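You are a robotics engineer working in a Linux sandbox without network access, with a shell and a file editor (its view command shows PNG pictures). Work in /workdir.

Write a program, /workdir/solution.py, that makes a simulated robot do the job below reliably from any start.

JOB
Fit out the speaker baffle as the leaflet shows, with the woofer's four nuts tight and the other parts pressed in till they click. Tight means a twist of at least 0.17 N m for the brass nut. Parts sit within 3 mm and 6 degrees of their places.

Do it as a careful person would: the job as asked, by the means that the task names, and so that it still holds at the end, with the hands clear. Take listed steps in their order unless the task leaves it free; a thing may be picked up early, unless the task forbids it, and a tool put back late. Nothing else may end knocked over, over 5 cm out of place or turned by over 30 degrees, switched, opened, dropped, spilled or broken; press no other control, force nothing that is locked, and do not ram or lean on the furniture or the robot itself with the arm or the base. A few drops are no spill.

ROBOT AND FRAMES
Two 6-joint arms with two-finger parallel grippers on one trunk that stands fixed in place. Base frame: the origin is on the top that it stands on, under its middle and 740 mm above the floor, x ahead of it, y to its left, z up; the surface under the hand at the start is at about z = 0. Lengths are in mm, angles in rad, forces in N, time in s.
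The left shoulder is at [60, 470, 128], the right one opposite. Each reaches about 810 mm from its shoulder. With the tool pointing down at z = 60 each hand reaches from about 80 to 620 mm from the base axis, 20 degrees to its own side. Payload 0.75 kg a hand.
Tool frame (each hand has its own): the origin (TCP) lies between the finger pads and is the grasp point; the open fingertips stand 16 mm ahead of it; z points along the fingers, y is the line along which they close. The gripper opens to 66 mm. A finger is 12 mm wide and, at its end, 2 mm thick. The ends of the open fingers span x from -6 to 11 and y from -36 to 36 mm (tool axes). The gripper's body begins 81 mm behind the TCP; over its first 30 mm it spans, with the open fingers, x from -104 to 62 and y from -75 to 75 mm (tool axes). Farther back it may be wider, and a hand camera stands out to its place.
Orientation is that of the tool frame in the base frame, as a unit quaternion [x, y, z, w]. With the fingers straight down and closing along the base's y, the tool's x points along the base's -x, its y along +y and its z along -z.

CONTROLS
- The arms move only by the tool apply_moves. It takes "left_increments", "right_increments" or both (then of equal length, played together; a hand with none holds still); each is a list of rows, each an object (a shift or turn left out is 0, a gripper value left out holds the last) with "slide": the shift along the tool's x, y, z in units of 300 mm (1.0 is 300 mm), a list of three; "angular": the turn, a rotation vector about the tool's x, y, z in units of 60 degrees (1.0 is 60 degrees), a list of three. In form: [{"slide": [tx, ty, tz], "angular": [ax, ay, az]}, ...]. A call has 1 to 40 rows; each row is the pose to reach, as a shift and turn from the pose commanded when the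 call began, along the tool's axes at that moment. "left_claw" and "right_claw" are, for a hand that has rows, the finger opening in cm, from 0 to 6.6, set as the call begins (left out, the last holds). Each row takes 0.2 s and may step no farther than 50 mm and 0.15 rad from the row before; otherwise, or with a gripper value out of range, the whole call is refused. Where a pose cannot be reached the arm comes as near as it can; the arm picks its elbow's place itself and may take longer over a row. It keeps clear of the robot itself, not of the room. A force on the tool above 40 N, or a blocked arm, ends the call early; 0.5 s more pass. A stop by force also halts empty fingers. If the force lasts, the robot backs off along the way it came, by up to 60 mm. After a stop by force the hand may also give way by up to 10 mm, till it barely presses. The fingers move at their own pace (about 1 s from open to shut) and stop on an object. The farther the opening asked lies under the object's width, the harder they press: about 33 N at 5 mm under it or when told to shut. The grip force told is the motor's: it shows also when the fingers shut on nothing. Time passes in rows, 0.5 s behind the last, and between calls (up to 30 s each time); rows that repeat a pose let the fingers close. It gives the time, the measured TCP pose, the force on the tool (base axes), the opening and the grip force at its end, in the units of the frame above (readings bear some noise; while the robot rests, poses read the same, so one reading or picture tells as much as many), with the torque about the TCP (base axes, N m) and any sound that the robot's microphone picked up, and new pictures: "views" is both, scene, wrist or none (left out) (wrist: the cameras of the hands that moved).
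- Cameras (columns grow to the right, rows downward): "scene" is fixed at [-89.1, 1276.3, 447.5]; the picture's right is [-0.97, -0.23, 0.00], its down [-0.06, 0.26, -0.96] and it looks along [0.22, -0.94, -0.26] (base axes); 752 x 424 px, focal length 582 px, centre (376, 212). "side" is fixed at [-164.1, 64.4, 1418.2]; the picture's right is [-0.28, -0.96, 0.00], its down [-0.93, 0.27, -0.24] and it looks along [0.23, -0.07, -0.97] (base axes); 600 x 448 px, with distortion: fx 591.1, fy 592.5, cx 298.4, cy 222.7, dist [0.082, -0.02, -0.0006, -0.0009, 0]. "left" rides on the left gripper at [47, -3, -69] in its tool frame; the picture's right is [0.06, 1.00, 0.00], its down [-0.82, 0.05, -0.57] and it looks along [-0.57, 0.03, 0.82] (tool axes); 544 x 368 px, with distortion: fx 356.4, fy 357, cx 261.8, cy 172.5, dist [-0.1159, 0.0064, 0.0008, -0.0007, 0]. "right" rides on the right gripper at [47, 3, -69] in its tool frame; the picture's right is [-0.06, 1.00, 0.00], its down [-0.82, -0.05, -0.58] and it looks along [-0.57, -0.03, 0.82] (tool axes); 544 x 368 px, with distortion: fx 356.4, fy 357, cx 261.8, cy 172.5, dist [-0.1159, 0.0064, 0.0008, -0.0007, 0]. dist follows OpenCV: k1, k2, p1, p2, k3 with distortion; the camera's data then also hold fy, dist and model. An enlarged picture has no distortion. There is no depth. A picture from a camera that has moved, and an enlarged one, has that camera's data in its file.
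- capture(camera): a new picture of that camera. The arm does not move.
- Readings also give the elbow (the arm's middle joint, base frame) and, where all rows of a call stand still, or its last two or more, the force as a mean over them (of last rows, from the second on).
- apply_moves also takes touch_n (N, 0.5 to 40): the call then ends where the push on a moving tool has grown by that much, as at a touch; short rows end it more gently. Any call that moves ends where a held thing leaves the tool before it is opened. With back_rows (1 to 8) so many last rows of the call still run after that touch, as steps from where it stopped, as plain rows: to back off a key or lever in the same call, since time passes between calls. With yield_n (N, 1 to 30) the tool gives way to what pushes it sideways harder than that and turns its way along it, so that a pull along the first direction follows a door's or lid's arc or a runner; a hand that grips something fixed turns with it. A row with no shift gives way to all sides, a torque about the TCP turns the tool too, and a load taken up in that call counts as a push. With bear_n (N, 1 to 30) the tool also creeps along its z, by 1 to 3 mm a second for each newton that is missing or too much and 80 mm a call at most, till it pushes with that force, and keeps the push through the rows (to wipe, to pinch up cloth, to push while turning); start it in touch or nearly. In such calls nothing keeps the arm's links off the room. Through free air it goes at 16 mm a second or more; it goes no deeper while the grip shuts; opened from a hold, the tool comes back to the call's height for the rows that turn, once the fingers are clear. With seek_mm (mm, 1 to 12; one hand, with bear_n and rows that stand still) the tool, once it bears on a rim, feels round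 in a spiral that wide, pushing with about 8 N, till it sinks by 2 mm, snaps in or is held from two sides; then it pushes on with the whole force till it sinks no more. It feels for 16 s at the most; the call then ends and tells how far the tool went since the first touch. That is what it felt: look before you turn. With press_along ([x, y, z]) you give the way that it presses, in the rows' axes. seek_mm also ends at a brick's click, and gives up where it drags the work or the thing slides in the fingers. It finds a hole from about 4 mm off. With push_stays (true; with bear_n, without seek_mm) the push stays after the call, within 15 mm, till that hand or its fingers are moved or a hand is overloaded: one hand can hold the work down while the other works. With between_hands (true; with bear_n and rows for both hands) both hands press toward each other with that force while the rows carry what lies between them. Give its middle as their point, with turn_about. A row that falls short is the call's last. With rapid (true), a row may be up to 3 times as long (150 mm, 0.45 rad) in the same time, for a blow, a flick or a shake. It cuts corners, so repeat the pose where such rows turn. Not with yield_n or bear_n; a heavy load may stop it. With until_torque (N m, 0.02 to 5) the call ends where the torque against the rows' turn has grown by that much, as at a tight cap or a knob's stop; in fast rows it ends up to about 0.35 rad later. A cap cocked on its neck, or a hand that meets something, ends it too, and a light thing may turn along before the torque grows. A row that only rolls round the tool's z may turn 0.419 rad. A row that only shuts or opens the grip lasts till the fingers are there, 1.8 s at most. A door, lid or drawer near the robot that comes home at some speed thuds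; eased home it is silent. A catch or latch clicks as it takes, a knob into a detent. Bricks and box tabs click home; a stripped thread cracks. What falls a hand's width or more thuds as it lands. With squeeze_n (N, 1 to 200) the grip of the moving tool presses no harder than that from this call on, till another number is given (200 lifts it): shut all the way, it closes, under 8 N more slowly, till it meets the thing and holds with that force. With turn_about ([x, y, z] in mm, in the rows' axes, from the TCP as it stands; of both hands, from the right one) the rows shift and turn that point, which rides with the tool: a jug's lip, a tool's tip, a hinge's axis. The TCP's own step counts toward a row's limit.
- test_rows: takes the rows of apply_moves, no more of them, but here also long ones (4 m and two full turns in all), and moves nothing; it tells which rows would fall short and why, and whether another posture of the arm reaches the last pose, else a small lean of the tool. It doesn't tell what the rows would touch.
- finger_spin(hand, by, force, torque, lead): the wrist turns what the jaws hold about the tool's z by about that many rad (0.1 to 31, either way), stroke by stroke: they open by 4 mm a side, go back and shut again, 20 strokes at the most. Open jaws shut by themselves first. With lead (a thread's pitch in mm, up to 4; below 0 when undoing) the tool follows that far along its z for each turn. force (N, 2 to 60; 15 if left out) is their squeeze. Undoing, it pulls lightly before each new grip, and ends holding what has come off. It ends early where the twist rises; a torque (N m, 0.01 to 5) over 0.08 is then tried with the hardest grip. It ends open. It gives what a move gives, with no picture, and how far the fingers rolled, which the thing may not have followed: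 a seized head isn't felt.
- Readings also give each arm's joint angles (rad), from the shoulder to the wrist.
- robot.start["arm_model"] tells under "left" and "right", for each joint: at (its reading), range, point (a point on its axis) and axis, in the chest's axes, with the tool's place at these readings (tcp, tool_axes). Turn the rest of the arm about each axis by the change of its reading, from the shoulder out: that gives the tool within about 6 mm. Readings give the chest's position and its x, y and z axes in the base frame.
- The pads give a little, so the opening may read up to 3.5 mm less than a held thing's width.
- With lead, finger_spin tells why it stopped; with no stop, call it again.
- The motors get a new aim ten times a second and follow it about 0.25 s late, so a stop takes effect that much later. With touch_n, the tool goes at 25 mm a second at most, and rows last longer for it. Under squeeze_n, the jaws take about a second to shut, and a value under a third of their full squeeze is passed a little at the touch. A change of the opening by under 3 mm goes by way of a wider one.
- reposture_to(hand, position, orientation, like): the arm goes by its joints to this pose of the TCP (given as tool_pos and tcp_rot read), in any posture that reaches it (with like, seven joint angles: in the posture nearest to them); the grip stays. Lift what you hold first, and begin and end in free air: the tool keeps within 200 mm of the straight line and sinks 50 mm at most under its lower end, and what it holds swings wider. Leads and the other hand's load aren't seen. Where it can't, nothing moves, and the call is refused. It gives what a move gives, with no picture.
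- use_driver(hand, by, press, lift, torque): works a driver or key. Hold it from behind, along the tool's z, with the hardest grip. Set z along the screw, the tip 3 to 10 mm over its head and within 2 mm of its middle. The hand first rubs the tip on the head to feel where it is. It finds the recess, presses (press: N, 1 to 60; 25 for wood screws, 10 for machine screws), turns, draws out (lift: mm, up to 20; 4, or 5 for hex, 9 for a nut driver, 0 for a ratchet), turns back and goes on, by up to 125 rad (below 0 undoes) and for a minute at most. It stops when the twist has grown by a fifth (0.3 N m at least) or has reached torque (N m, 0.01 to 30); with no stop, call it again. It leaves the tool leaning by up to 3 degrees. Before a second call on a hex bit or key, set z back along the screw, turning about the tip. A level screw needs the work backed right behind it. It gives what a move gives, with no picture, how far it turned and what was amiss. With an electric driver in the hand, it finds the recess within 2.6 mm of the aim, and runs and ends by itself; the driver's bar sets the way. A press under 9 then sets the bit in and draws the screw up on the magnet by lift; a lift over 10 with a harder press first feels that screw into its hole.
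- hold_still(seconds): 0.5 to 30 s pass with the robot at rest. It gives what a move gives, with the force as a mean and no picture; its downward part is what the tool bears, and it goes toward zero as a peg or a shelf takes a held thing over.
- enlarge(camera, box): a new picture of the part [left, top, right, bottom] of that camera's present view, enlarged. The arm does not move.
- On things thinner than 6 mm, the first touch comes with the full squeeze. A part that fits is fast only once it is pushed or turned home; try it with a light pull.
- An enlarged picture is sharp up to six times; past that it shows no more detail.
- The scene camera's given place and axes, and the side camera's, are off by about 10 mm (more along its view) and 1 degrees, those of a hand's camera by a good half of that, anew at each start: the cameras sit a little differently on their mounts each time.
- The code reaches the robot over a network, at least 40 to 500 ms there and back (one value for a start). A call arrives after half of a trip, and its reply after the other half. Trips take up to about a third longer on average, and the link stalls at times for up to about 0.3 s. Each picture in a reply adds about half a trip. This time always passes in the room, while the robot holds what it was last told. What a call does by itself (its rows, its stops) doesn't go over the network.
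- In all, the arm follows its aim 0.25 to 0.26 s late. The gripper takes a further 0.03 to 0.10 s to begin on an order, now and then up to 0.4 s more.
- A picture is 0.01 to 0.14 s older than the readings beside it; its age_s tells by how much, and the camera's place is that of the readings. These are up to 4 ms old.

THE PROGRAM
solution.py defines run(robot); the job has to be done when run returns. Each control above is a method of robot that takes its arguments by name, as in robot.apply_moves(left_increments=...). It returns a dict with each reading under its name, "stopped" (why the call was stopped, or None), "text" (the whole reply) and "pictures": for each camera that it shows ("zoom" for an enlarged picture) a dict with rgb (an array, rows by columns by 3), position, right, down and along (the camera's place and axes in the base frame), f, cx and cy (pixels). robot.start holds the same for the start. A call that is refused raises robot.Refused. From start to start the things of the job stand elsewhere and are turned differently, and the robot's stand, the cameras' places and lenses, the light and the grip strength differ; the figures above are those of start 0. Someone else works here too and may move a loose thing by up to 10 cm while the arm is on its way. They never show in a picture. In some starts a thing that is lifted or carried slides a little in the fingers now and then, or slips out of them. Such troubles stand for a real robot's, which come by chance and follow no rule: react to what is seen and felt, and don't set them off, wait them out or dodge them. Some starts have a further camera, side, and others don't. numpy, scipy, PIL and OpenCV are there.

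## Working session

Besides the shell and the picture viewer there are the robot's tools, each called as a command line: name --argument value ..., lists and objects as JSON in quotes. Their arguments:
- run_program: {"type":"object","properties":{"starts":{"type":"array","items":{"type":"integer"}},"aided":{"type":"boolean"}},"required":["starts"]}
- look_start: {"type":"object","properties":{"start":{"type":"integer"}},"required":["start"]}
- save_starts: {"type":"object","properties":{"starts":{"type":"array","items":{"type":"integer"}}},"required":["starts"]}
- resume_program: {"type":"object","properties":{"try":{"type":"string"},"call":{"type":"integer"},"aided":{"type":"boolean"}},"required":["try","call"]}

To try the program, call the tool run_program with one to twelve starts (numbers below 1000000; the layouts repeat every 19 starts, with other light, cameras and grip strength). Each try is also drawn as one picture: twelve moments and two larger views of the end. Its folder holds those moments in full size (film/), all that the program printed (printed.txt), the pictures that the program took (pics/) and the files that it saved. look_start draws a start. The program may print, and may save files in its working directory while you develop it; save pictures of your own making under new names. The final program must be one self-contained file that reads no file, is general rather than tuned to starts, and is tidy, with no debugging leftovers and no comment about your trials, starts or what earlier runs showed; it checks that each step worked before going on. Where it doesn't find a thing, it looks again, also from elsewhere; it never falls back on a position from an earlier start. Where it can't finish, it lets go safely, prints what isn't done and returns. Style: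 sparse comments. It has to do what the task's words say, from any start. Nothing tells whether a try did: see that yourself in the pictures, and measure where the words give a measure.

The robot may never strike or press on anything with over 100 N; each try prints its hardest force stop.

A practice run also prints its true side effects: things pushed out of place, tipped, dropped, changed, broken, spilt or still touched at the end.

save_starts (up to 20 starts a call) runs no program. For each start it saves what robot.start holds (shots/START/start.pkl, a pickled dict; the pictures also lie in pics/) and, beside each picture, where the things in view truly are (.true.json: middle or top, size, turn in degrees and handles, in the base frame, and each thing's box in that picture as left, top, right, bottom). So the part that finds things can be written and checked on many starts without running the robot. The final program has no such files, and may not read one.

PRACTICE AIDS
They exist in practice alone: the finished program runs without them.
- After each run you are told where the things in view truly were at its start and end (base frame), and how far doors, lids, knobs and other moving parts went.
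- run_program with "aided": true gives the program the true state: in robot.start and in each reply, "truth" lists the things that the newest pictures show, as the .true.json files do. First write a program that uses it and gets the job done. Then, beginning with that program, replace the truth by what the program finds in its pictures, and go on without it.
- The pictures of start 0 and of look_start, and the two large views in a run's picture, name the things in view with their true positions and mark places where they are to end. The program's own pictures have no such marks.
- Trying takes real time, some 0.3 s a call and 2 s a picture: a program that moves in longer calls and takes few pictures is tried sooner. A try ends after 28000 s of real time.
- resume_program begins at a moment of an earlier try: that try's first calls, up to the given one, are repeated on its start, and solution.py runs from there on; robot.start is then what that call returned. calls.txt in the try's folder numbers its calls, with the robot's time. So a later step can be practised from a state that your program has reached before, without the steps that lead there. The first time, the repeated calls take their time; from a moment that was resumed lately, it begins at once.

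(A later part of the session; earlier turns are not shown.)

```bash
cd /workdir; cat src/a_math.py src/b_shape.py src/c_kin.py
```

```text
"""Fits out the speaker baffle as its leaflet shows. Lengths are in mm, angles in rad."""
import contextlib
import functools
import itertools
import math
from collections import namedtuple

import cv2
import numpy as np
from scipy import ndimage, optimize
from scipy.spatial.transform import Rotation

cv2.setNumThreads(1)

DEG = math.pi / 180
EX, EY, UP = np.eye(3)


def vec(*values):
    return np.array(values, float)


def norm(v):
    return float(np.linalg.norm(v))


def unit(v):
    return v / max(norm(v), 1e-9)


def wrap(angle, period=2 * math.pi):
    return (angle + period / 2) % period - period / 2


def angle_between(a, b):
    return math.acos(np.clip(unit(a) @ unit(b), -1, 1))


def spin(rotvec):
    return cv2.Rodrigues(np.asarray(rotvec, float))[0]


def rotvec_of(matrix):
    return Rotation.from_matrix(matrix).as_rotvec()


def swing(a, b):
    """The shortest rotation that takes direction a to direction b."""
    axis = np.cross(a, b)
    if norm(axis) < 1e-9:
        axis = np.cross(a, EX if abs(a[0]) < 0.9 else EY)
    return spin(unit(axis) * angle_between(a, b))


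class Pose:
    def __init__(self, R=None, p=(0, 0, 0)):
        self.R = np.eye(3) if R is None else R
        self.p = np.array(p, float)

    def __matmul__(self, other):
        if isinstance(other, Pose):
            return Pose(self.R @ other.R, self.R @ other.p + self.p)
        return np.asarray(other, float) @ self.R.T + self.p

    def inv(self):
        return Pose(self.R.T, -self.R.T @ self.p)

    def shifted(self, shift):
        return Pose(self.R, self.p + shift)

    def nudged(self, step):
        return Pose(spin(step[3:]) @ self.R, self.p + step[:3])

    def minus(self, other):
        return np.r_[self.p - other.p, rotvec_of(self.R @ other.R.T)]

    @property
    def axis(self):
        return self.R[:, 2]

    @property
    def yaw(self):
        return math.atan2(self.R[1, 0] - self.R[0, 1], self.R[0, 0] + self.R[1, 1])

    @property
    def tilt(self):
        return angle_between(self.axis, UP)


def flat(x, y, z, yaw=0.0):
    return Pose(spin(UP * yaw), (x, y, z))


class Shape:
    """A thing's edges and the solids that hide them, in its own frame (z up, foot at z = 0)."""

    def __init__(self):
        self.points, self.tangents = np.zeros((0, 3)), np.zeros((0, 3))
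        self.barrels, self.rods, self.blocks = [], [], []

    def edge(self, points, tangents):
        self.points = np.vstack([self.points, points])
        self.tangents = np.vstack([self.tangents, np.broadcast_to(tangents, np.shape(points))])
        return self

    def line(self, a, b, pitch=3.0):
        a, b = np.array(a, float), np.array(b, float)
        n = max(2, round(norm(b - a) / pitch))
        return self.edge(a + np.outer((np.arange(n) + 0.5) / n, b - a), unit(b - a))

    def ring(self, r, z, at=(0, 0), pitch=3.0):
        a = np.linspace(0, 2 * math.pi, max(8, round(2 * math.pi * r / pitch)), endpoint=False)
        c, s = np.cos(a), np.sin(a)
        return self.edge(np.c_[at[0] + r * c, at[1] + r * s, z + 0 * a], np.c_[-s, c, 0 * a])

    def frame(self, half, z, at=(0, 0), pitch=3.0):
        corners = [(at[0] + i * half[0], at[1] + j * half[1], z) for i, j in ((1, 1), (-1, 1), (-1, -1), (1, -1))]
        for a, b in zip(corners, corners[1:] + corners[:1]):
            self.line(a, b, pitch)
        return self

    def rod(self, r, z0, z1, at=(0, 0), rims=(0, 1), pitch=3.0):
        self.rods.append((*at, r, z0, z1))
        self.barrels.append((*at, r, z0, z1, pitch))
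        for end in rims:
            self.ring(r, (z0, z1)[end], at, pitch)
        return self

    def block(self, half, z0, z1, at=(0, 0), rims=(0, 1), pitch=3.0):
        self.blocks.append((at[0] - half[0], at[1] - half[1], z0, at[0] + half[0], at[1] + half[1], z1))
        for end in rims:
            self.frame(half, (z0, z1)[end], at, pitch)
        if z1 - z0 > 10:
            for i, j in itertools.product((-1, 1), repeat=2):
                x, y = at[0] + i * half[0], at[1] + j * half[1]
                self.line((x, y, z0 + 1), (x, y, z1 - 1), pitch)
        return self

    def outline(self, eye):
        """Edge points and tangents that an eye at this place sees."""
        points, tangents = [self.points], [self.tangents]
        for x, y, r, z0, z1, pitch in self.barrels:
            d = math.hypot(eye[0] - x, eye[1] - y)
            n = int((z1 - z0) / pitch)
            if n and d > r and math.sqrt(d * d - r * r) > 0.2 * abs(eye[2] - z1):
                z = z0 + (np.arange(n) + 0.5) / n * (z1 - z0)
                for side in (-1, 1):
                    a = math.atan2(eye[1] - y, eye[0] - x) + side * math.acos(r / d)
                    points.append(np.c_[np.full(n, x + r * math.cos(a)), np.full(n, y + r * math.sin(a)), z])
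                    tangents.append(np.tile(UP, (n, 1)))
        points, tangents = np.vstack(points), np.vstack(tangents)
        seen = ~self.hides(points, eye, -0.15)
        return points[seen], tangents[seen]

    def hides(self, points, eye, margin):
        """Which points lie behind the solids, grown by the margin."""
        ray = eye - points
        ray = np.where(np.abs(ray) < 1e-6, 1e-6, ray)
        hidden = np.zeros(len(points), bool)
        if self.rods:
            x, y, r, z0, z1 = np.array(self.rods).T[:, :, None]
            dx, dy = points[:, 0] - x, points[:, 1] - y
            a = ray[:, 0] ** 2 + ray[:, 1] ** 2
            mid = -(dx * ray[:, 0] + dy * ray[:, 1]) / a
            half = np.sqrt(np.maximum(mid ** 2 - (dx ** 2 + dy ** 2 - (r + margin) ** 2) / a, 0))
            s0, s1 = (z0 - margin - points[:, 2]) / ray[:, 2], (z1 + margin - points[:, 2]) / ray[:, 2]
            enter = np.maximum(np.maximum(mid - half, np.minimum(s0, s1)), 0)
            hidden |= (enter < np.minimum(np.minimum(mid + half, np.maximum(s0, s1)), 1)).any(0)
        for box in self.blocks:
            s0, s1 = (np.array(box[:3]) - margin - points) / ray, (np.array(box[3:]) + margin - points) / ray
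            hidden |= np.maximum(np.minimum(s0, s1).max(1), 0) < np.minimum(np.maximum(s0, s1).min(1), 1)
        return hidden

    def distance(self, points):
        """Each point's distance from the solids, negative inside."""
        gaps = [np.c_[np.hypot(points[:, 0] - x, points[:, 1] - y) - r, np.maximum(z0 - points[:, 2], points[:, 2] - z1)]
                for x, y, r, z0, z1 in self.rods]
        gaps += [np.maximum(box[:3] - points, points - box[3:]) for box in self.blocks]
        return np.min([np.linalg.norm(np.maximum(g, 0), axis=1) + np.minimum(g.max(1), 0) for g in gaps], axis=0)


class Linkage:
    """One arm's kinematics: waist, shoulder, elbow, forearm roll, wrist pitch, wrist roll."""

    JOINTS = [0, 1, 3, 4, 5, 6]

    def __init__(self, model, chest):
        points = np.array(model['point']) + chest
        self.shoulder = points[1]
        self.upper = norm(points[3] - points[1])
        self.fore = norm(points[5] - points[3])
        self.hand = norm(np.add(model['tcp'], chest) - points[5])
        self.crank = angle_between(points[3] - points[1], UP) * np.sign(model['at'][1] + 0.2) - model['at'][1]
        mirror = np.sign(model['axis'][0][2])
        self.signs = vec(mirror, 1, 1, mirror, 1, mirror)
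        self.limits = np.sort(np.array(model['range'])[self.JOINTS] * self.signs[:, None], axis=1)

    def links(self, q):
        """Elbow, wrist, the joints' axes and the tool's pose."""
        waist = spin(UP * q[0])
        elbow = self.shoulder + waist @ vec(math.sin(q[1] + self.crank), 0, math.cos(q[1] + self.crank)) * self.upper
        fore = waist @ spin(EY * (q[1] + q[2]))
        wrist = elbow + fore[:, 2] * self.fore
        rolled = fore @ spin(UP * q[3])
        R = rolled @ spin(EY * q[4]) @ spin(UP * q[5])
        axes = np.array([UP, waist[:, 1], waist[:, 1], fore[:, 2], rolled[:, 1], R[:, 2]])
        return elbow, wrist, axes, Pose(R, wrist + R[:, 2] * self.hand)

    def forward(self, q):
        return self.links(q)[3]

    def inverse(self, tool, margin=0.0):
        """Joint angles, elbow up, or None where the pose is out of reach."""
        d = tool.p - tool.axis * self.hand - self.shoulder
        span = norm(d)
        if not abs(self.upper - self.fore) < span < self.upper + self.fore:
            return None
        q = np.zeros(6)
        q[0] = math.atan2(d[1], d[0])
        inner = math.acos((self.upper ** 2 + span ** 2 - self.fore ** 2) / (2 * self.upper * span))
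        q[1] = angle_between(d, UP) - inner - self.crank
        q[2] = math.acos((span ** 2 - self.upper ** 2 - self.fore ** 2) / (2 * self.upper * self.fore)) + self.crank
        M = (spin(UP * q[0]) @ spin(EY * (q[1] + q[2]))).T @ tool.R
        q[3:] = math.atan2(M[1, 2], M[0, 2]), math.acos(np.clip(M[2, 2], -1, 1)), math.atan2(M[2, 1], -M[2, 0])
        inside = (q >= self.limits[:, 0] + margin).all() and (q <= self.limits[:, 1] - margin).all()
        return q if inside else None
```

```bash
cd /workdir; cat /tmp/bash_jobs.1000/023008593d2d/stdout /tmp/bash_jobs.1000/023008593d2d/stderr | head -30; cat tmp/a.txt tmp/b.txt | tr -d '\0' | grep -aE "FAIL|woofer|c([6-9]|1[0-9])\.|pinch-?[0-9] |Error"; ls -la tmp/a.txt tmp/b.txt; cat tmp/p1.py
```

```text
leaflet [511.7  59.4   2. ] -90.64 0.93
leaflet [467.8  -3.6   2. ] -89.73 0.88
leaflet [444.6 223.    2. ] -93.14 0.89
leaflet [ 511.7 -224.4    2. ] -90.97 0.89
1 {((599.0, 50.0, 133.0), -92.0)}
2 {((556.0, -5.0, 133.0), -90.0)}
3 {((534.0, 215.0, 133.0), -93.0)}
15 set()
grep: (standard input): binary file matches
1 resistor [ 182. -324.    6.] 90 r relay[ 176. -274.    6.]/90 c8.3 tilt90 w15 pinch-9 18.2s -> r relay[ 170. -270.    0.]/0 c6.6 tilt40 w40 pinch-20 8.1s -> r fit c2.0 tilt0 w12 pinch-20 0.5s
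2 resistor [ 163. -369.    6.] 90 FAIL
2 large capacitor [ 435. -135.   11.] 90 r relay[ 185. -182.   20.]/90 c7.0 tilt90 w33 pinch-20 17.6s -> r relay[ 200. -190.    9.]/0 c5.5 tilt40 w22 pinch-20 9.8s -> r fit c1.5 tilt0 w22 pinch-20 7.1s
5 brass nut [225. 477.   8.] 0 l relay[170. 260.   0.]/0 c4.9 tilt24 w22 pinch-6 6.7s -> l fit c1.3 tilt0 w22 pinch-20 2.3s
5 port tube [ 118. -317.   19.] 94 r relay[141. -48.  20.]/90 c10.0 tilt128 w34 pinch-6 11.3s -> r relay[150.  -0.   0.]/0 c4.8 tilt50 w34 pinch-20 5.3s -> l fit c1.7 tilt0 w34 pinch-20 4.8s
6 brass nut [102. 360.   8.] 0 l fit c6.8 tilt12 w22 pinch5 3.5s
6 resistor [ 124. -363.    8.] 0 r fit c14.5 tilt24 w40 pinch10 4.2s
7 brass nut [313. 389.   8.] 180 l relay[318. 260.  20.]/90 c8.5 tilt140 w22 pinch-20 11.4s -> l relay[310. 240.   9.]/0 c5.6 tilt50 w22 pinch-20 7.8s -> l fit c1.4 tilt0 w22 pinch-20 2.8s
7 port tube [ 223. -478.   19.] 92 r relay[ 107. -237.   20.]/90 c9.6 tilt128 w34 pinch-4 7.2s -> r relay[ 150. -240.    0.]/0 c4.2 tilt50 w34 pinch-7 4.6s -> r fit c1.4 tilt0 w34 pinch-20 3.0s
9 woofer [375.  45.  38.] 0 l relay[126. -68.   0.]/0 c5.2 tilt24 w55 pinch-20 lever477 9.9s -> r fit c1.3 tilt0 w55 pinch-20 lever409 4.4s
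9 woofer [375.  45.  38.] 0 l relay[258. -20.   9.]/0 c3.0 tilt24 w55 pinch-20 lever469 11.0s -> r fit c2.0 tilt12 w55 pinch-20 lever464 7.3s
9 crossover board [ 342. -440.   22.] 0 r relay[246.  28.   9.]/0 c2.7 tilt0 w54 pinch-20 15.0s -> l relay[246.  28.   9.]/0 c2.8 tilt0 w54 pinch-20 16.9s -> l relay[246.  28.   9.]/0 c2.6 tilt0 w54 pinch-20 18.6s -> l relay[246.  28.   9.]/0 c2.6 tilt0 w54 pinch-20 16.9s -> FAIL loop
10 woofer [375.  45.  38.] 0 l relay[126. -20.   0.]/0 c3.7 tilt24 w55 pinch-20 lever469 13.6s -> r fit c1.3 tilt0 w55 pinch-20 lever457 5.0s
10 small coil [  93. -579.    9.] 0 r fit c7.6 tilt12 w30 pinch6 9.9s
12 woofer [325.  95.  38.] 0 FAIL
13 woofer [375.  45.  38.] 0 l relay[246.  16.   9.]/0 c3.0 tilt24 w55 pinch-20 lever469 6.1s -> r fit c2.9 tilt24 w55 pinch-20 lever461 3.0s
14 resistor [ 231. -404.    8.] 0 FAIL
15 woofer [346.  86.  38.] 0 l relay[126.   4.   0.]/0 c2.2 tilt0 w55 pinch-20 lever481 7.2s -> r fit c1.7 tilt0 w55 pinch-20 lever480 3.1s
15 small capacitor [ 474. -417.    8.] 90 r relay[ 290. -407.   17.]/90 c8.7 tilt65 w16 pinch-20 9.3s -> r relay[ 290. -420.    9.]/0 c5.4 tilt40 w16 pinch-20 7.0s -> r fit c1.5 tilt0 w16 pinch-20 4.7s
17 woofer [345.  54.  38.] 0 l relay[126.   4.   0.]/0 c2.8 tilt12 w55 pinch-20 lever476 10.2s -> r fit c1.7 tilt0 w55 pinch-20 lever480 4.1s
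17 small capacitor [ 185. -542.    8.] 90 r relay[ 204. -651.    8.]/90 c9.8 tilt128 w16 pinch-4 13.8s -> r relay[ 210. -640.    0.]/0 c5.3 tilt40 w16 pinch-20 6.6s -> r fit c1.5 tilt0 w16 pinch-20 4.1s
-rw-r--r-- 1 agent agent 5797 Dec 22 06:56 tmp/a.txt
-rw-r--r-- 1 agent agent 2923 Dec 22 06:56 tmp/b.txt
import pickle,glob,sys,os,json,time
os.chdir('/tmp'); exec(''.join(open(f).read() for f in sorted(glob.glob('/workdir/src/*.py')))); np.set_printoptions(precision=0,suppress=True,linewidth=200)
def log(*a): pass
class R: pass
NAMES={'speaker baffle':BAFFLE,'speaker board':BOARD,**{x.kind.name:x.kind for x in STEPS}}
def world(n):
    r=R(); r.start=pickle.load(open(f'/workdir/shots/{n%19}/start.pkl','rb')); arms=[Arm(r,s) for s in('left','right')]; b=Bench(arms); T={}
    for f in glob.glob(f'/workdir/shots/{n%19}/pics/*.true.json'):
        for t in json.load(open(f))['things']: T[t['name']+str(t['centre'])]=t
    for t in T.values():
        if t['name'] not in NAMES: continue
        k=NAMES[t['name']]; Rm=spin(UP*t['yaw']*DEG)@spin(EX*(t['tilt'] if t['tilt']>60 else 0)*DEG); th=Thing(k,untwisted(k,Pose(Rm,np.array(t['centre'])-Rm[:,2]*k.height/2)))
        if k is BAFFLE: th.pose=flat(*t['centre'][:2],9,t['yaw']*DEG); b.baffle=th
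        elif k is BOARD: b.lay_board(flat(*th.pose.p[:2],0,-90*DEG))
        else: b.parts.append(th)
    if not b.board: p=b.baffle.pose.p; b.lay_board(flat(330 if p[0]>300 else 280,max(p[1],-220),0,-90*DEG))
    lf=[t for t in T.values() if t['name']=='speaker leaflet']
    b.leaflet.pose=flat(*lf[0]['centre'][:2],2,lf[0]['yaw']*DEG)@Pose(spin(EX*-30*DEG),(0,-74,0)) if lf else b.board.pose@Pose(spin(EX*-30*DEG),(0,180,2))
    for t in b.parts: c=t.middle; t.pose=resting(t.kind,t.pose.R,c[0],c[1],b.ground(c))
    return arms,b
def do(pl,b,slot,part,quiet):
    out=[]
    for i in range(4):
        t0=time.time()
        try: p=pl.plan(part,slot)
        except Setback as s: out.append('FAIL'); break
        tool=part.pose@p.grasp
        out.append('%s %s c%.1f tilt%.0f w%.0f pinch%.0f%s %.1fs'%(p.arm.side[0],'fit' if p.final else 'relay%s/%.0f'%(p.goal.p,p.goal.tilt/DEG),p.cost,180-p.grasp.tilt/DEG,p.width,max(b.pinch(tool),-20),' lever%.0f'%(520+p.arm.overload(tool,part)) if part.kind is WOOFER else '',time.time()-t0))
        if p.final: break
        part.pose=untwisted(part.kind,p.goal)
    else: out.append('FAIL loop')
    if not quiet or len(out)>1 or 'FAIL' in out[-1] or p.cost>4.5: return out
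if __name__=='__main__':
  for n in map(int,sys.argv[1:]):
    arms,b=world(n); pl=Planner(b,arms)
    for slot in STEPS:
        target=b.carrier(slot).pose@slot.place.p
        part=min(b.loose(slot.kind),key=lambda p:norm(p.middle-target),default=None)
        if not part: print(n,slot.kind.name,'unseen'); continue
        m=part.middle; tl=part.pose.tilt/DEG; out=do(pl,b,slot,part,True)
        if out: print(n,slot.kind.name,m,'%.0f'%tl,' -> '.join(out),flush=True)
        part.seat=(b.carrier(slot).seat or Pose())@slot.place; b.move_baffle(b.baffle.pose)
```

```bash
cd /workdir; cat src/d_view.py src/e_kinds.py
```

```text
class View:
    """A picture with its lens, its camera's pose and the pixels that the fingers cover."""

    def __init__(self, picture, pose):
        self.rgb, self.pose = picture['rgb'], pose
        self.f = vec(picture['f'], picture.get('fy', picture['f']))
        self.centre = vec(picture['cx'], picture['cy']) - 0.5
        self.dist = np.array(picture.get('dist', np.zeros(5)), float)
        self.size = vec(*self.rgb.shape[1::-1])
        self.blind = np.zeros(self.rgb.shape[:2], np.uint8)

    @property
    @functools.lru_cache(4)
    def tone(self):
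        return np.sqrt(self.rgb.astype(np.float32) + 4) * 16

    def lens(self, local):
        xy = local[..., :2] / np.maximum(local[..., 2:], 1.0)
        x, y = xy[..., 0], xy[..., 1]
        r2 = np.minimum(x * x + y * y, 2.0)
        k1, k2, p1, p2, _ = self.dist
        gain = 1 + k1 * r2 + k2 * r2 * r2
        bent = [x * gain + 2 * p1 * x * y + p2 * (r2 + 2 * x * x), y * gain + 2 * p2 * x * y + p1 * (r2 + 2 * y * y)]
        return np.stack(bent, -1) * self.f + self.centre

    def pixels(self, points):
        return self.lens((points - self.pose.p) @ self.pose.R)

    def rays(self, pixels):
        xy = (np.reshape(pixels, (-1, 1, 2)) - self.centre) / self.f
        xy = cv2.undistortPoints(xy, np.eye(3), self.dist)[:, 0]
        return np.c_[xy, np.ones(len(xy))] @ self.pose.R.T

    def ground(self, pixels, z):
        rays = self.rays(pixels)
        return self.pose.p + rays * ((z - self.pose.p[2]) / np.minimum(rays[:, 2:], -0.05))

    def grain(self, point):
        """Millimetres a pixel at that point."""
        return (point - self.pose.p) @ self.pose.axis / self.f[0]

    def cover(self, points):
        hull = cv2.convexHull(np.clip(self.pixels(points), -2e4, 2e4).round().astype(np.int32))
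        cv2.fillConvexPoly(self.blind, hull, 1)

    def sees(self, pixels, margin=2):
        inside = ((pixels > margin) & (pixels < self.size - 1 - margin)).all(-1)
        i = np.where(inside[..., None], pixels, 0).round().astype(int)
        return inside & (self.blind[i[..., 1], i[..., 0]] == 0)

    def sample(self, image, pixels):
        pixels = pixels.astype(np.float32)
        return cv2.remap(image, pixels[..., 0], pixels[..., 1], cv2.INTER_LINEAR, borderMode=cv2.BORDER_REPLICATE)

    def colours(self, points):
        """The logarithms of red, green and blue at those of the points that are in view."""
        pixels = self.pixels(points)
        x, y = pixels[self.sees(pixels)].round().astype(int).T
        return np.log(self.rgb[y, x] + 8.0)

    def edges(self, pieces, pose, others=()):
        """The visible edge points of rigidly joined pieces, their pixels and their directions there."""
        placed = [(shape, pose @ place) for shape, place in pieces]
        all_points, all_tangents = [], []
        for shape, place in placed:
            points, tangents = shape.outline(place.inv() @ self.pose.p)
            points, tangents = place @ points, tangents @ place.R.T
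            seen = self.sees(self.pixels(points))
            for other, at in placed + list(others):
                if other is not shape or at is not place:
                    back = at.inv()
                    seen &= ~other.hides(back @ points, back @ self.pose.p, 0.7)
            all_points.append(points[seen])
            all_tangents.append(tangents[seen])
        points = np.vstack(all_points)
        pixels = self.pixels(points)
        along = self.pixels(points + 0.01 * np.vstack(all_tangents)) - pixels
        return points, pixels, along / (np.linalg.norm(along, axis=1, keepdims=True) + 1e-12)

    def steps(self, pixels, along, span):
        """Offsets and strengths of the picture's edges across each model edge."""
        across = along[:, ::-1] * (1, -1)
        offsets = np.arange(-span - 2, span + 3)
        line = pixels[:, None] + offsets[:, None] * across[:, None]
        tones = [self.sample(self.tone, line + k * along[:, None]) for k in (-1.5, 0, 1.5)]
        tone = sum(tones) / 3
        step = np.linalg.norm(tone[:, 2:] - tone[:, :-2], axis=2) / 3.46
        askew = (np.linalg.norm(tones[2] - tones[0], axis=2)[:, 2:-2] / 5.2) ** 2
        a, b, c = step[:, :-2], step[:, 1:-1], step[:, 2:]
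        peak = (b >= a) & (b > c) & self.sees(line[:, 2:-2], 1)
        where = offsets[2:-2] + 0.5 * (a - c) / np.minimum(a - 2 * b + c, -1e-6) * peak
        return across, where, peak * sum(b ** 2 / (b ** 2 + 3 * askew + soft ** 2) for soft in (2, 6)) / 2

    def fit(self, pieces, pose, spans, trust, others=(), prior=None):
        """Pulls a model's edges onto the picture's; trust is the information matrix of the prior pose."""
        prior = prior or pose
        for span in spans:
            points, pixels, along = self.edges(pieces, pose, others)
            if len(points) < 8:
                return Fit(pose, 0.0, 0, np.zeros((6, 6)))
            across, where, power = self.steps(pixels, along, span)
            pull = np.stack([((self.pixels(points + 0.01 * e) - pixels) * across).sum(1) / 0.01 for e in np.eye(3)], 1)
            J = np.hstack([pull, np.cross(points - pose.p, pull)])
            step, off = np.zeros(6), pose.minus(prior)
            for sigma in np.geomspace(span / 2, max(span / 6, 0.6), 5):
                miss = where - (J @ step)[:, None]
                near = power * np.exp(-0.5 * (miss / sigma) ** 2)
                total = near.sum(1)
                weight = total / (total + 0.2) / (sigma ** 2 + 1)
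                info = J.T @ (J * weight[:, None])
                error = (near * miss).sum(1) / (total + 1e-9)
                step += np.linalg.solve(info + trust, J.T @ (weight * error) - trust @ (off + step))
            pose = pose.nudged(step)
        hits = (power * np.exp(-0.5 * ((where - (J @ step)[:, None]) / (span / 3)) ** 2)).max(1)
        return Fit(pose, hits.mean(), len(points), info)

    def plan(self, image, centre, half, cell):
        """The image as it lies on the level plane through centre, in cells, and which of them are in view."""
        steps = np.arange(-half, half + 1) * cell
        pixels = self.pixels(centre + np.stack(np.broadcast_arrays(steps, steps[:, None], 0), -1))
        blur = 0.4 * cell * self.f[0] / max(norm(centre - self.pose.p), 100)
        return self.sample(cv2.GaussianBlur(image, (0, 0), min(blur, 2.5)), pixels), self.sees(pixels)

    def ridges(self, centre, half, cell):
        """The doubled directions of the edges on that plane, and where it is in view."""
        tone, seen = self.plan(self.tone, centre, half, cell)
        seen = cv2.erode(seen.astype(np.uint8), np.ones((3, 3)))
        gx, gy = cv2.Sobel(tone, -1, 1, 0) / 8, cv2.Sobel(tone, -1, 0, 1) / 8
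        scale = seen / ((gx * gx + gy * gy).sum(2) + 25)
        maps = np.dstack([(gy * gy - gx * gx).sum(2) * scale, -2 * (gx * gy).sum(2) * scale, seen])
        return cv2.GaussianBlur(maps.astype(np.float32), (0, 0), 0.8)


def cast(points, eye, centre):
    """Where points appear on the level plane through centre, from there."""
    rays = points - eye
    return (eye - centre + rays * (centre[2] - eye[2]) / np.minimum(rays[:, 2:], -20))[:, :2]


def stencil_of(shape, pose, eye, centre, half, cell):
    """The counterpart of a view's ridges for a model."""
    points, tangents = shape.outline(pose.inv() @ eye)
    a, b = cast(pose @ points, eye, centre), cast(pose @ (points + 0.01 * tangents), eye, centre)
    turn = 2 * np.arctan2(*(b - a).T[::-1])
    x, y = np.clip(np.round(a / cell).astype(int) + half, 0, 2 * half).T
    stencil = np.zeros((2 * half + 1, 2 * half + 1, 3), np.float32)
    np.add.at(stencil, (y, x), np.c_[np.cos(turn), np.sin(turn), np.full(len(turn), -0.15)])
    return stencil


def slide(views, kind, poses, centre, reach, cell):
    """Shifts each pose over the bench, by up to reach, to where its edges fit the views best; the best first."""
    half, w = math.ceil((kind.radius + 0.7 * kind.height) / cell), round(reach / cell)
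    maps = [view.ridges(centre, half + w, cell) for view in views]
    shape = kind.shape if cell < 1 else kind.rough
    play = np.ones((3, 3) if len(views) > 1 else (1, 1))
    found = []
    for pose in poses:
        score = sum(cv2.dilate(cv2.matchTemplate(ridges, stencil_of(shape, pose, view.pose.p, centre, half, cell), cv2.TM_CCORR), play)
                    for view, ridges in zip(views, maps))
        _, best, _, (x, y) = cv2.minMaxLoc(score)
        found.append((best, pose.shifted(vec(x - w, y - w, 0) * cell)))
    return [pose for _, pose in sorted(found, key=lambda f: -f[0])]


Fit = namedtuple('Fit', 'pose share count info')


def merit(fit):
    return (fit.share - 0.33) * fit.count


def trust_of(shift, turn, axes=np.eye(3)):
    """An information matrix from the spreads of shift (mm) and turn (degrees) along these axes."""
    root = np.kron(np.eye(2), axes) / np.r_[np.broadcast_to(shift, 3), np.broadcast_to(turn, 3) * DEG]
    return root @ root.T


def consensus(pose, fits, trust):
    """The pose that agrees best with several fits."""
    pull = sum(fit.info @ fit.pose.minus(pose) for fit in fits)
    return pose.nudged(np.linalg.solve(sum(fit.info for fit in fits) + trust, pull))


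BOARD_TOP, PANEL, STUD, PLATE = 9.0, 24.0, 16.0, 11.0
CORNERS = [(-53, -53), (53, 53), (53, -53), (-53, 53)]
LETTERING = [
    [(-13.1, -2.7), (-13.1, 2.7)], [(-11.4, -1.5), (-11.4, 1.5)], [(-8.6, -1.5), (-8.6, 1.5)],
    [(-7.1, 2.7), (-5.7, -2.7), (-4.4, 2.5), (-3.1, -2.7), (-1.7, 2.7)],
    [(2.9, 2.7), (1.2, -1), (4.7, -1)], [(3.8, 0.7), (3.8, -2.7)],
    [(6.1, -2.7), (6.1, 2.5), (8.5, 2.5)], [(8, 0), (9.1, -2.7)], [(10.1, 2.5), (13.1, 2.5), (11.3, -2.7)]]
# Mixes of log red, green and blue in which a part stands out from the bench.
BRASS, COPPER, BLUE, GREEN = (0.3, 0.7, -1), (1.6, -1.3, -0.3), (-1, 0, 1), (-1, 1.3, -0.3)
DARK, GREY, LIGHT = (-0.33, -0.33, -0.33), (-0.13, -0.13, -0.13), (0.9, 0.7, 0)


class Kind:
    """A sort of thing. Grips are (turn, width) of the jaws about its axis, tips is how high over its foot
    the fingertips stop, rests are the tilts at which it may lie, period is its turn of symmetry (None if round)."""

    def __init__(self, name, shape, grips=(), tips=0, tint=None, rests=(0,), period=None, rough=None):
        self.name, self.shape, self.tips, self.tint, self.rests, self.period = name, shape, tips, tint, rests, period
        self.grips = [(turn, grips) for turn in range(0, 360, 15)] if np.isscalar(grips) else grips
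        self.height = max([rod[4] for rod in shape.rods] + [block[5] for block in shape.blocks])
        self.radius = np.hypot(*shape.points[:, :2].T).max()
        self.size = max(self.radius, self.height / 2)
        self.alone, self.rough = [(shape, Pose())], rough or shape


def lathe(*rods):
    shape = Shape()
    for rod in rods:
        shape.rod(*rod, pitch=1.5)
    return shape


def baffle_shape():
    shape = Shape().block((160, 95), 0, PANEL)
    for r, at in ((52, (-82, 0)), (17.2, (42, 60)), (21.7, (34, -12))):
        shape.ring(r, PANEL, at, 2)
    for x, y in CORNERS:
        shape.rod(2.5, PANEL, PANEL + STUD, (x - 82, y), (), 1).ring(1.7, PANEL + STUD, (x - 82, y), 0.7)
    return shape


def woofer_shape():
    shape = Shape().block((62, 62), 0, 3, pitch=2).ring(52, 3, pitch=2)
    for at in CORNERS:
        shape.ring(3.3, 3, at, 1.5)
    shape.rod(27.3, 36, 53, pitch=2).rod(24.8, 53, 58, rims=(1,), pitch=2)
    shape.rods += [(0, 0, 46, 3, 10), (0, 0, 38, 10, 20), (0, 0, 29, 20, 35)]
    return shape


def crossover_shape():
    shape = Shape().block((27, 87), 0, PLATE, pitch=2)
    shape.rod(4.9, PLATE, 26, (0, 63.5), (1,), 1.5).rod(3.4, PLATE, 22, (0, 17.9), (1,), 1.5)
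    for y, r in ((-19, 11.1), (-48, 8.2)):
        shape.rod(r + 3, PLATE, 18.1, (0, y), (1,), 2).ring(r, 18.1, (0, y), 2)
    return shape.block((23, 8.9), PLATE, 15.8, (0, -75.1), (1,), 2).frame((20.1, 6.2), 15.8, (0, -75.1), 2)


def coil_shape(r, height, bore):
    shape = lathe((r, 0, 2), (r - 1.2, 2, height - 2), (r, height - 2, height))
    return shape.ring(bore, height, pitch=1).ring(bore, 0, pitch=1)


def capacitor_shape(r, height):
    return lathe((r, 0, 9.2), (r, 9.2, height - 0.8)).ring(r - 2.1, height, pitch=1.5)


def nut_shape():
    shape = Shape().rod(7.6, 0, 5.6, pitch=1).rod(10.85, 6.8, 16.2, rims=(0,), pitch=1).rod(10.33, 16.2, 17, rims=(1,), pitch=1)
    return shape.ring(2.85, 17, pitch=0.7).ring(3.88, 0, pitch=0.7)


def port_shape():
    return lathe((17, 0, 13.7), (20, 13.7, 16.7), (17, 16.7, 66)).ring(14.5, 66, pitch=1.5).ring(14.5, 0, pitch=1.5)


def tweeter_shape():
    return lathe((21.5, 0, 9.9), (26, 9.9, 12.8), (18.3, 12.8, 27.8), (16.9, 27.8, 31))


def resistor_shape():
    shape = Shape().block((20, 6), 0, 15, pitch=1.5)
    for stroke in LETTERING:
        for a, b in zip(stroke, stroke[1:]):
            side = np.cross(unit(vec(*b, 0) - vec(*a, 0)), UP) * 0.4
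            shape.line(vec(*a, 15) + side, vec(*b, 15) + side, 2.5).line(vec(*a, 15) - side, vec(*b, 15) - side, 2.5)
    return shape


def leaflet_shape():
    shape = Shape().line((-210, 0, 0), (210, 0, 0), 5)
    shape.blocks.append((-210, 0, -60, 210, 150, 300))
    return shape.line((-210, 0, 0), (-210, 0, 100)).line((210, 0, 0), (210, 0, 100))


LEAFLET = Kind('leaflet', leaflet_shape())
BOARD = Kind('board', Shape().block((380, 125), 0, BOARD_TOP, pitch=6))
BAFFLE = Kind('baffle', baffle_shape())
WOOFER = Kind('woofer', woofer_shape(), 54.6, 37, DARK, (0,), math.pi / 2)
NUT = Kind('brass nut', nut_shape(), 21.6, 5, BRASS, (0, 90, 180))
PORT = Kind('port tube', port_shape(), 34, 22, GREY, (0, 93, 180))
TWEETER = Kind('tweeter', tweeter_shape(), 36.6, 16, GREY, (0, 180))
CROSSOVER = Kind('crossover board', crossover_shape(), [(90, 54), (270, 54)], 3, GREEN, (0,), 2 * math.pi)
LARGE_COIL = Kind('large coil', coil_shape(21, 22, 5.1), 42, 4, COPPER, (0, 90))
SMALL_COIL = Kind('small coil', coil_shape(15, 18, 3.65), 30, 4, COPPER, (0, 90))
RESISTOR = Kind('resistor', resistor_shape(), [(0, 12), (180, 12), (90, 40), (270, 40)], 7, LIGHT,
                (0, 90, 180), math.pi, Shape().block((20, 6), 0, 15, pitch=1.5))
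SMALL_CAPACITOR = Kind('small capacitor', capacitor_shape(8, 26), 16, 10, BRASS, (0, 90, 180))
LARGE_CAPACITOR = Kind('large capacitor', capacitor_shape(11, 34), 22, 11, BLUE, (0, 90, 180))

# What carries a part, its place on that, and how far above the place it meets its hole, post or stud.
Slot = namedtuple('Slot', 'kind carrier place travel')
STEPS = [
    Slot(WOOFER, BAFFLE, flat(-82, 0, PANEL), STUD),
    *[Slot(NUT, BAFFLE, flat(x - 82, y, PANEL + 7), STUD - 7) for x, y in CORNERS],
    Slot(PORT, BAFFLE, flat(42, 60, PANEL - 13.7), 13.7),
    Slot(TWEETER, BAFFLE, flat(34, -12, PANEL - 9.9), 9.9),
    Slot(CROSSOVER, BAFFLE, flat(120, 0, PANEL), 9),
    Slot(LARGE_COIL, CROSSOVER, flat(0, 63.5, PLATE), 15),
    Slot(SMALL_COIL, CROSSOVER, flat(0, 17.9, PLATE), 11),
    Slot(RESISTOR, CROSSOVER, flat(0, -75.1, PLATE), 4.8),
    Slot(SMALL_CAPACITOR, CROSSOVER, flat(0, -48, PLATE), 7.1),
    Slot(LARGE_CAPACITOR, CROSSOVER, flat(0, -19, PLATE), 7.1),
]
UNCLIPPED, BULKY = (WOOFER, NUT), (WOOFER, CROSSOVER)
COILS, CAPACITORS = (LARGE_COIL, SMALL_COIL), (LARGE_CAPACITOR, SMALL_CAPACITOR)


class Thing:
    """A part on the bench; seat is its pose on the baffle once it is fitted, turned is how far a nut is run down."""

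    def __init__(self, kind, pose):
        self.kind, self.pose, self.seat, self.turned = kind, pose, None, 0.0

    @property
    def middle(self):
        return self.pose @ (UP * self.kind.height / 2)

    def bounds(self, margin):
        points = self.pose @ self.kind.shape.points
        return np.array(list(itertools.product(*zip(points.min(0) - margin, points.max(0) + margin))))
```

```bash
cd /workdir; cat src/f_arm.py
```

```text
TIP, OPEN = 15.7, 66.0
DOWN = np.diag([-1.0, 1.0, -1.0])
HOUSING = [(x, y, z) for x, z in ((-106, -95), (-118, -118), (-85, -105), (-60, -112), (-85, -140)) for y in (-24, 0, 24)]
BODY = np.array(HOUSING + [(x, y, z) for x, z in ((50, -72), (62, -85), (50, -98)) for y in (-12, 12)]
                + [(x, y, z) for x in (-35, 0, 28) for y in (-75, -40, 0, 40, 75) for z in (-81, -105)], float)


class Setback(Exception):
    """A step went wrong and is to be tried anew."""


class Astray(Setback):
    """The baffle is not where it was."""


def aim(yaw, lean=0.0):
    """A tool orientation: a lean above zero lifts the camera's side."""
    return spin(UP * yaw) @ DOWN @ spin(EY * lean)


def finger_points(opening, side, depths, margin=0.0):
    return np.array([(x, side * y, TIP + margin - d) for d in depths
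                     for x in (-1 - 0.37 * d - margin, 3, 8.8 + 0.2 * d + margin)
                     for y in (opening / 2 + 0.06 * d - margin, opening / 2 + 1.9 + 0.44 * d + margin)])


@functools.cache
def gripper_points(opening):
    depths = (0, 4, 9, 15, 22, 30, 40, 52, 65)
    return np.vstack([finger_points(opening, -1, depths), finger_points(opening, 1, depths), BODY])


def finger_shape(opening):
    shape = Shape()
    for side in (-1, 1):
        y = opening / 2 - 0.1
        near, far, outer = vec(8.8, y, TIP), vec(-1, y, TIP), vec(8.8, y + 1.9, TIP)
        for a, b in ((near, far), (far, far + vec(-13, 3.5, -35)), (outer, outer + vec(4.4, 9.7, -22))):
            shape.line((a + (b - a) * 0.1) * (1, side, 1), (a + (b - a) * 0.9) * (1, side, 1), 1.2)
    return shape


class Arm:
    """Moves one arm by its true, calibrated tool pose."""

    SLACK = vec(3.2, 14, 8, 2.2, 4.5, 3.2) * 1e-3
    STIFFNESS = vec(100, 250, 250, 30, 60, 10) * 1e3
    # Errors: base shift (3), joint offsets (6), sag of elbow and wrist, camera shift (3) and turn (3).
    TYPICAL = np.r_[np.zeros(9), 0.1 * DEG, 0.15 * DEG, np.zeros(6)]
    SPREAD = np.r_[1, 1, 1.5, vec(1, 0.5, 0.6, 2, 2, 2.5, 0.08, 0.25) * DEG, 5, 5, 6, np.full(3, 0.4 * DEG)]

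    def __init__(self, robot, side):
        self.robot, self.side = robot, side
        self.linkage = Linkage(robot.start['arm_model'][side], vec(*robot.start['chest position']))
        self.errors, self.prior, self.trust = self.TYPICAL.copy(), self.TYPICAL.copy(), np.diag(self.SPREAD ** -2)
        self.lag, self.load, self.held, self.snaps, self.pops = np.zeros(6), None, None, 0, 0
        self.read(robot.start)
        self.lens = picture = robot.start['pictures'][side]
        axes = Rotation.from_matrix(np.column_stack([picture['right'], picture['down'], picture['along']]))
        self.mount = self.linkage.forward(self.q).inv() @ Pose(axes.as_matrix(), picture['position'])

    def read(self, reply):
        self.q = np.array(reply[self.side + '_joint angles'])[Linkage.JOINTS] * self.linkage.signs
        finer = self.linkage.inverse(Pose(self.linkage.forward(self.q).R, reply[self.side + '_tool_pos']))
        if finer is not None and np.abs(finer - self.q).max() < 0.01:
            self.q = finer
        self.opening, self.borne = reply[self.side + '_grip_width'], reply[self.side + '_contact_force'][2]

    def bend(self, q, errors):
        elbow, wrist, axes, tool = self.linkage.links(q)
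        hand = (wrist + tool.p) / 2
        moments = [np.cross(0.4 * (wrist - elbow) + hand - elbow, -UP), np.cross(hand - wrist, -UP)]
        torques = 9.81e-3 * vec(0, 0, moments[0] @ axes[2], moments[1] @ axes[3], moments[1] @ axes[4], 0)
        return errors[3:9] + torques * errors[[9, 9, 9, 10, 10, 10]]

    def tool_at(self, q, errors=None):
        errors = self.errors if errors is None else errors
        return self.linkage.forward(q + self.bend(q, errors)).shifted(errors[:3])

    def camera_at(self, q, errors=None):
        errors = self.errors if errors is None else errors
        return self.tool_at(q, errors) @ self.mount.nudged(errors[11:])

    @property
    def tool(self):
        return self.tool_at(self.q)

    @property
    def eye(self):
        return self.mount.nudged(self.errors[11:])

    def solve(self, tool, margin=0.0):
        q = self.linkage.inverse(tool.shifted(-self.errors[:3]), margin)
        return None if q is None else q - self.bend(q, self.errors)

    def reaches(self, tool):
        """Whether the arm gets there with some play left, and clear of itself."""
        tool = tool.shifted(-self.errors[:3])
        q = self.linkage.inverse(tool, 0.1)
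        if q is None or q[4] < 0.25 or q[2] - self.linkage.crank < 0.25 or abs(q[3]) > 1.5:
            return False
        elbow, wrist, _, _ = self.linkage.links(q)
        points = tool @ BODY
        for a, b in ((self.linkage.shoulder, elbow), (elbow, wrist)):
            nearest = a + np.outer(np.clip((points - a) @ (b - a) / norm(b - a) ** 2, 0, 1), b - a)
            if np.linalg.norm(points - nearest, axis=1).min() < 55:
                return False
        return True

    def overload(self, tool, part):
        """By how much the shoulder reaches out too far to lift the part; only the woofer weighs enough."""
        lever = norm((tool.p - 0.73 * self.linkage.hand * tool.axis - self.linkage.shoulder)[:2])
        return lever - 520 if part and part.kind is WOOFER else -math.inf

    def call(self, control, **args):
        try:
            reply = getattr(self.robot, control)(**args)
        except self.robot.Refused as refusal:
            log('REFUSED', refusal)
            raise Setback(str(refusal)) from None
        heard = reply.get('heard') or ''
        self.snaps, self.pops = self.snaps + heard.count('snap'), self.pops + heard.count('pop')
        return reply

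    def rows(self, poses, claw=None, turn=0.145, **args):
        """Moves through poses given from the commanded one, in steps that the robot takes."""
        rows = []
        for a, b in zip([Pose()] + poses, poses):
            step = b.minus(a)
            n = math.ceil(max(norm(step[:3]) / 48, norm(step[3:]) / turn, 1))
            rows += [a.nudged(step * i / n) for i in range(1, n + 1)]
        args[self.side + '_increments'] = [{'slide': (row.p / 300).tolist(), 'angular': (rotvec_of(row.R) / (60 * DEG)).tolist()}
                                           for row in rows]
        if claw is not None:
            args[self.side + '_claw'] = min(claw, OPEN) / 10
        reply = self.call('apply_moves', **args)
        self.read(reply)
        return reply

    def command(self, aims, **args):
        """Sends joint aims; lag is how far the last one lies beyond the readings."""
        back = self.linkage.forward(self.q + self.lag).inv()
        reply = self.rows([back @ self.linkage.forward(q) for q in aims], **args)
        self.lag = aims[-1] - self.q
        if reply['stopped'] or 'out of reach' in reply['text'] or 'bear_n' in args:
            self.lag = np.zeros(6)
        return reply

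    def play(self, path, rest=0, bear=None, **args):
        """Runs through joint readings, leading each joint by its dead band; in touch, it bears down with that force more."""
        start, q, lag, aims = self.q, self.q, np.clip(self.lag, -self.SLACK, self.SLACK), []
        for goal in path:
            moves = np.abs(goal - q) > 0.0008
            lag, q = np.where(moves, np.sign(goal - q) * self.SLACK, lag), np.where(moves, goal, q)
            aims.append(q + lag + self.strain(bear or 0))
        reply = self.command(aims + aims[-1:] * rest, **args)
        if reply['stopped']:
            raise Setback('the %s hand was stopped' % self.side)
        if 'out of reach' in reply['text']:
            if norm(self.tool.p - self.tool_at(q).p) > 4:
                raise Setback('the %s hand fell short' % self.side)
        elif bear is None:
            self.lag = np.where(np.abs(self.q - start) > 0.0025, lag, np.clip(self.lag, -self.SLACK, self.SLACK))

    def joints(self, tool):
        q = self.solve(tool)
        if q is None:
            raise Setback('the %s hand cannot reach there' % self.side)
        return q

    def route(self, start, goal, stride):
        """Joint readings along a straight line."""
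        step = goal.minus(start)
        n = math.ceil(max(norm(step[:3]) / stride, norm(step[3:]) / 0.1, 1))
        return [self.joints(start.nudged(step * i / n)) for i in range(1, n + 1)]

    def follow(self, path, rest=1, **args):
        steps = []
        for a, b in zip([self.q] + path, path):
            step = self.linkage.forward(b).minus(self.linkage.forward(a))
            n = math.ceil(max(norm(step[:3]) / 40, norm(step[3:]) / 0.125, 1))
            steps += [a + (b - a) * i / n for i in range(1, n + 1)]
        for i in range(0, len(steps), 32):
            self.play(steps[i:i + 32], rest if i + 32 >= len(steps) else 0, **args)

    def line(self, goal, stride=20, **args):
        self.follow(self.route(self.tool, goal, stride), **args)

    def settle(self, goal, within=1.2, upright=0.5):
        """Corrects the pose till it is near the goal, and tells how near."""
        for tries_left in range(4, -1, -1):
            miss = goal.minus(self.tool)
            gap = norm(miss[:3] * (1, 1, upright))
            if not tries_left or self.borne > 12 or (gap < within and norm(miss[3:]) < 0.012):
                return gap
            self.line(goal, 8)

    def bulk(self):
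        """Points of the gripper and its load, in the tool's frame."""
        points = gripper_points(OPEN)
        return np.vstack([points, self.held @ self.load.kind.shape.points[::3]]) if self.load else points

    def lowest(self, tool):
        return (tool @ self.bulk())[:, 2].min()

    def raised(self, tool, level):
        """The pose lifted to clear that level, and drawn in as far as the reach asks."""
        tool = tool.shifted(UP * max(0, level - self.lowest(tool)))
        inward = unit((self.linkage.shoulder - tool.p) * (1, 1, 0))
        for pull in range(0, 120, 5):
            q = self.solve(tool.shifted(inward * pull))
            if q is not None and q[2] - self.linkage.crank > 0.15:
                return tool.shifted(inward * pull)
        return tool

    def crossing(self, goal, level, bow):
        """Joint readings on the way up to that level, across in a bow, and down to the goal."""
        start = self.tool
        a, b = self.raised(start, level), self.raised(goal, level)
        qa, qb = self.joints(a), self.joints(b)

        def way(n):
            return [self.tool_at(qa + (qb - qa) * s).shifted(EX * bow * math.sin(math.pi * s)) for s in np.linspace(0, 1, n + 1)]

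        n = math.ceil(10 * max(max(norm(v.p - u.p) / 38, norm(v.minus(u)[3:]) / 0.12, 0.1) for u, v in itertools.pairwise(way(10))))
        return (self.route(start, a, 25) if a.p[2] > start.p[2] + 1 else [],
                [self.joints(self.raised(tool, level)) for tool in way(n)[1:]],
                self.route(b, goal, 22) if b.p[2] > goal.p[2] + 1 else [])

    def roll(self, to, stride, wait, **args):
        """Turns the last joint alone; tells whether the call was stopped."""
        start = self.q + self.lag
        by = to - start[5]
        n = math.ceil(abs(by) / stride)
        reply = self.rows([Pose()] * wait + [Pose(spin(UP * by * i / n)) for i in range(1, n + 1)], turn=0.415, **args)
        self.lag = np.zeros(6) if reply['stopped'] else np.r_[start[:5], to] - self.q
        return reply['stopped'] or ''

    def strain(self, force):
        """How far the joints give under a force straight down."""
        elbow, wrist, axes, tool = self.linkage.links(self.q + self.bend(self.q, self.errors))
        pivots = np.array([self.linkage.shoulder] * 2 + [elbow] + [wrist] * 3)
        return (np.cross(tool.p - pivots, -UP * force) * axes).sum(1) / self.STIFFNESS

    def push(self, force):
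        strain = self.strain(force)
        self.command([self.q + strain + np.clip(strain * 3, -self.SLACK, self.SLACK)] * 2)

    def descend(self, goal, guided):
        """Creeps down over the goal and yields the force that it meets; it steers till it is at the guided height."""
        self.play([0.7 * self.q + 0.3 * self.joints(goal.shifted(UP * (self.tool.p[2] - goal.p[2] - 9)))])
        friction, met = [], 0
        for _ in range(50):
            height = self.tool.p[2] - goal.p[2]
            here = self.joints(goal.shifted(UP * height))
            step = self.strain(3.5) if met > 3 else self.joints(goal.shifted(UP * (height - 1.5))) - here
            free = height > guided and met < 3
            if self.command([self.q + self.lag + step + 0.3 * free * (here - self.q)])['stopped']:
                raise Setback('the %s hand was stopped' % self.side)
            if free or not friction:
                friction.append(self.borne)
            met = self.borne - np.median(friction)
            log('  crept', self.tool.p - goal.p, 'met', met, felt(self))
            yield met
            if self.borne > 32:
                return

    def relax(self, **args):
        self.command([self.q + np.clip(self.lag, -self.SLACK, self.SLACK) / 2], **args)

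    def feel_in(self):
        down = -UP @ self.linkage.forward(self.q).R
        self.command([self.q + self.lag] * 5, bear_n=9, seek_mm=4, press_along=down.tolist())

    def grip(self, opening):
        self.command([self.q + self.lag], claw=opening)

    def view(self, picture, q=None, opening=None):
        q = self.q if q is None else q
        view = View(picture, self.camera_at(q))
        for side in (-1, 1):
            view.cover(self.tool_at(q) @ finger_points(opening or self.opening, side, np.arange(0, 65, 8), 0.8))
        trace(self, view, q)
        return view

    def picture(self):
        return self.call('capture', camera=self.side)['pictures'][self.side]

    def look(self, points=None):
        """A new picture, enlarged to the given points."""
        if points is not None:
            whole = View(self.lens, self.camera_at(self.q))
            pixels = np.clip(whole.pixels(points), 0, whole.size)
            size = whole.size * np.clip((np.ptp(pixels, axis=0) / whole.size).max(), 0.2, 1)
            if size[0] < 0.7 * whole.size[0]:
                corner = np.clip((pixels.min(0) + pixels.max(0) - size) / 2, 0, whole.size - size)
                reply = self.call('enlarge', camera=self.side, box=np.r_[corner, corner + size].round().astype(int).tolist())
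                return self.view(reply['pictures']['zoom'])
        return self.view(self.picture())

    def viewpoint(self, point, R, distance, rise=6 * DEG):
        """The tool pose from which the camera sees the point a little above the fingers."""
        return Pose(R, point - R @ (self.eye @ (vec(0, -math.sin(rise), math.cos(rise)) * distance)))

    def find_fingers(self, pictures):
        """Tells from the open fingers' outline how the camera sits."""
        view = View(dict(self.lens, rgb=np.mean([p['rgb'] for p in pictures], axis=0)), self.mount)
        shape = finger_shape(OPEN)
        shade = cv2.GaussianBlur(np.log(view.rgb.max(2).astype(np.float32) + 8), (0, 0), 2)
        shifts = np.array(list(itertools.product(np.arange(-15, 16, 1.5), np.arange(-12, 13, 1.5), np.arange(-18, 19, 2))))
        pixels = view.pixels(shape.points)
        across = (view.pixels(shape.points + shape.tangents) - pixels)[:, ::-1] * (1, -1)
        middles = view.pixels(vec(3, 36, TIP - 10) * np.c_[np.ones(len(pixels)), np.sign(shape.points[:, 1]), np.ones(len(pixels))])
        across *= 4 * np.sign(((pixels - middles) * across).sum(1, keepdims=True)) / np.linalg.norm(across, axis=1, keepdims=True)
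        pixels = view.pixels(shape.points + shifts[:, None])
        contrast = np.clip(view.sample(shade, pixels + across) - view.sample(shade, pixels - across), -1, 0.7).mean(1)
        trust = trust_of(self.SPREAD[11:14], self.SPREAD[14:] / DEG)
        fit = view.fit([(shape, Pose())], Pose(p=shifts[contrast.argmax()]), (8, 5, 3, 3), trust, prior=Pose())
        lever = np.eye(6)
        lever[:3, 3:] = np.cross(self.mount.p, np.eye(3)).T
        self.prior[11:] = self.errors[11:] = (fit.pose.inv() @ self.mount).minus(self.mount)
        self.trust[11:, 11:] = trust + lever.T @ np.linalg.inv(np.linalg.inv(fit.info + trust) + np.linalg.inv(trust_of(0.4, 0.3))) @ lever


Sight = namedtuple('Sight', 'arm q seen weight')


def sight_of(arm, q, view, fit):
    """A measure of the baffle's pose relative to the camera, for the calibration."""
    spread = np.linalg.inv(fit.info + trust_of(50, 20)) * 2 + np.linalg.inv(trust_of(0.5, 0.1))
    return Sight(arm, q, view.pose.inv() @ fit.pose, np.linalg.cholesky(np.linalg.inv(spread)).T)


def calibrate(arms, sights, guess):
    """Finds the arms' errors from sights of the resting baffle; gives its pose."""
    roots = [np.linalg.cholesky(arm.trust).T for arm in arms]

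    def misfit(x):
        errors = dict(zip(arms, x[3:].reshape(len(arms), -1)))
        place = flat(x[0], x[1], BOARD_TOP, x[2])
        return np.concatenate([root @ (errors[arm] - arm.prior) for arm, root in zip(arms, roots)]
                              + [s.weight @ (s.arm.camera_at(s.q, errors[s.arm]) @ s.seen).minus(place) for s in sights])

    x = np.concatenate([guess.p[:2], [guess.yaw]] + [arm.errors for arm in arms])
    scale = np.concatenate([[5, 5, 0.02]] + [Arm.SPREAD] * len(arms))
    for loss in ('linear', 'soft_l1'):
        x = optimize.least_squares(misfit, x, x_scale=scale, loss=loss, f_scale=2, max_nfev=12).x
    log('misfit', np.abs(misfit(x)).mean(), np.abs(misfit(x)).max())
    if np.abs(misfit(x)).mean() > 3:
        raise Setback('the sights of the baffle disagree')
    for arm, errors in zip(arms, x[3:].reshape(len(arms), -1)):
        arm.errors = errors
    return flat(x[0], x[1], BOARD_TOP, x[2])
```

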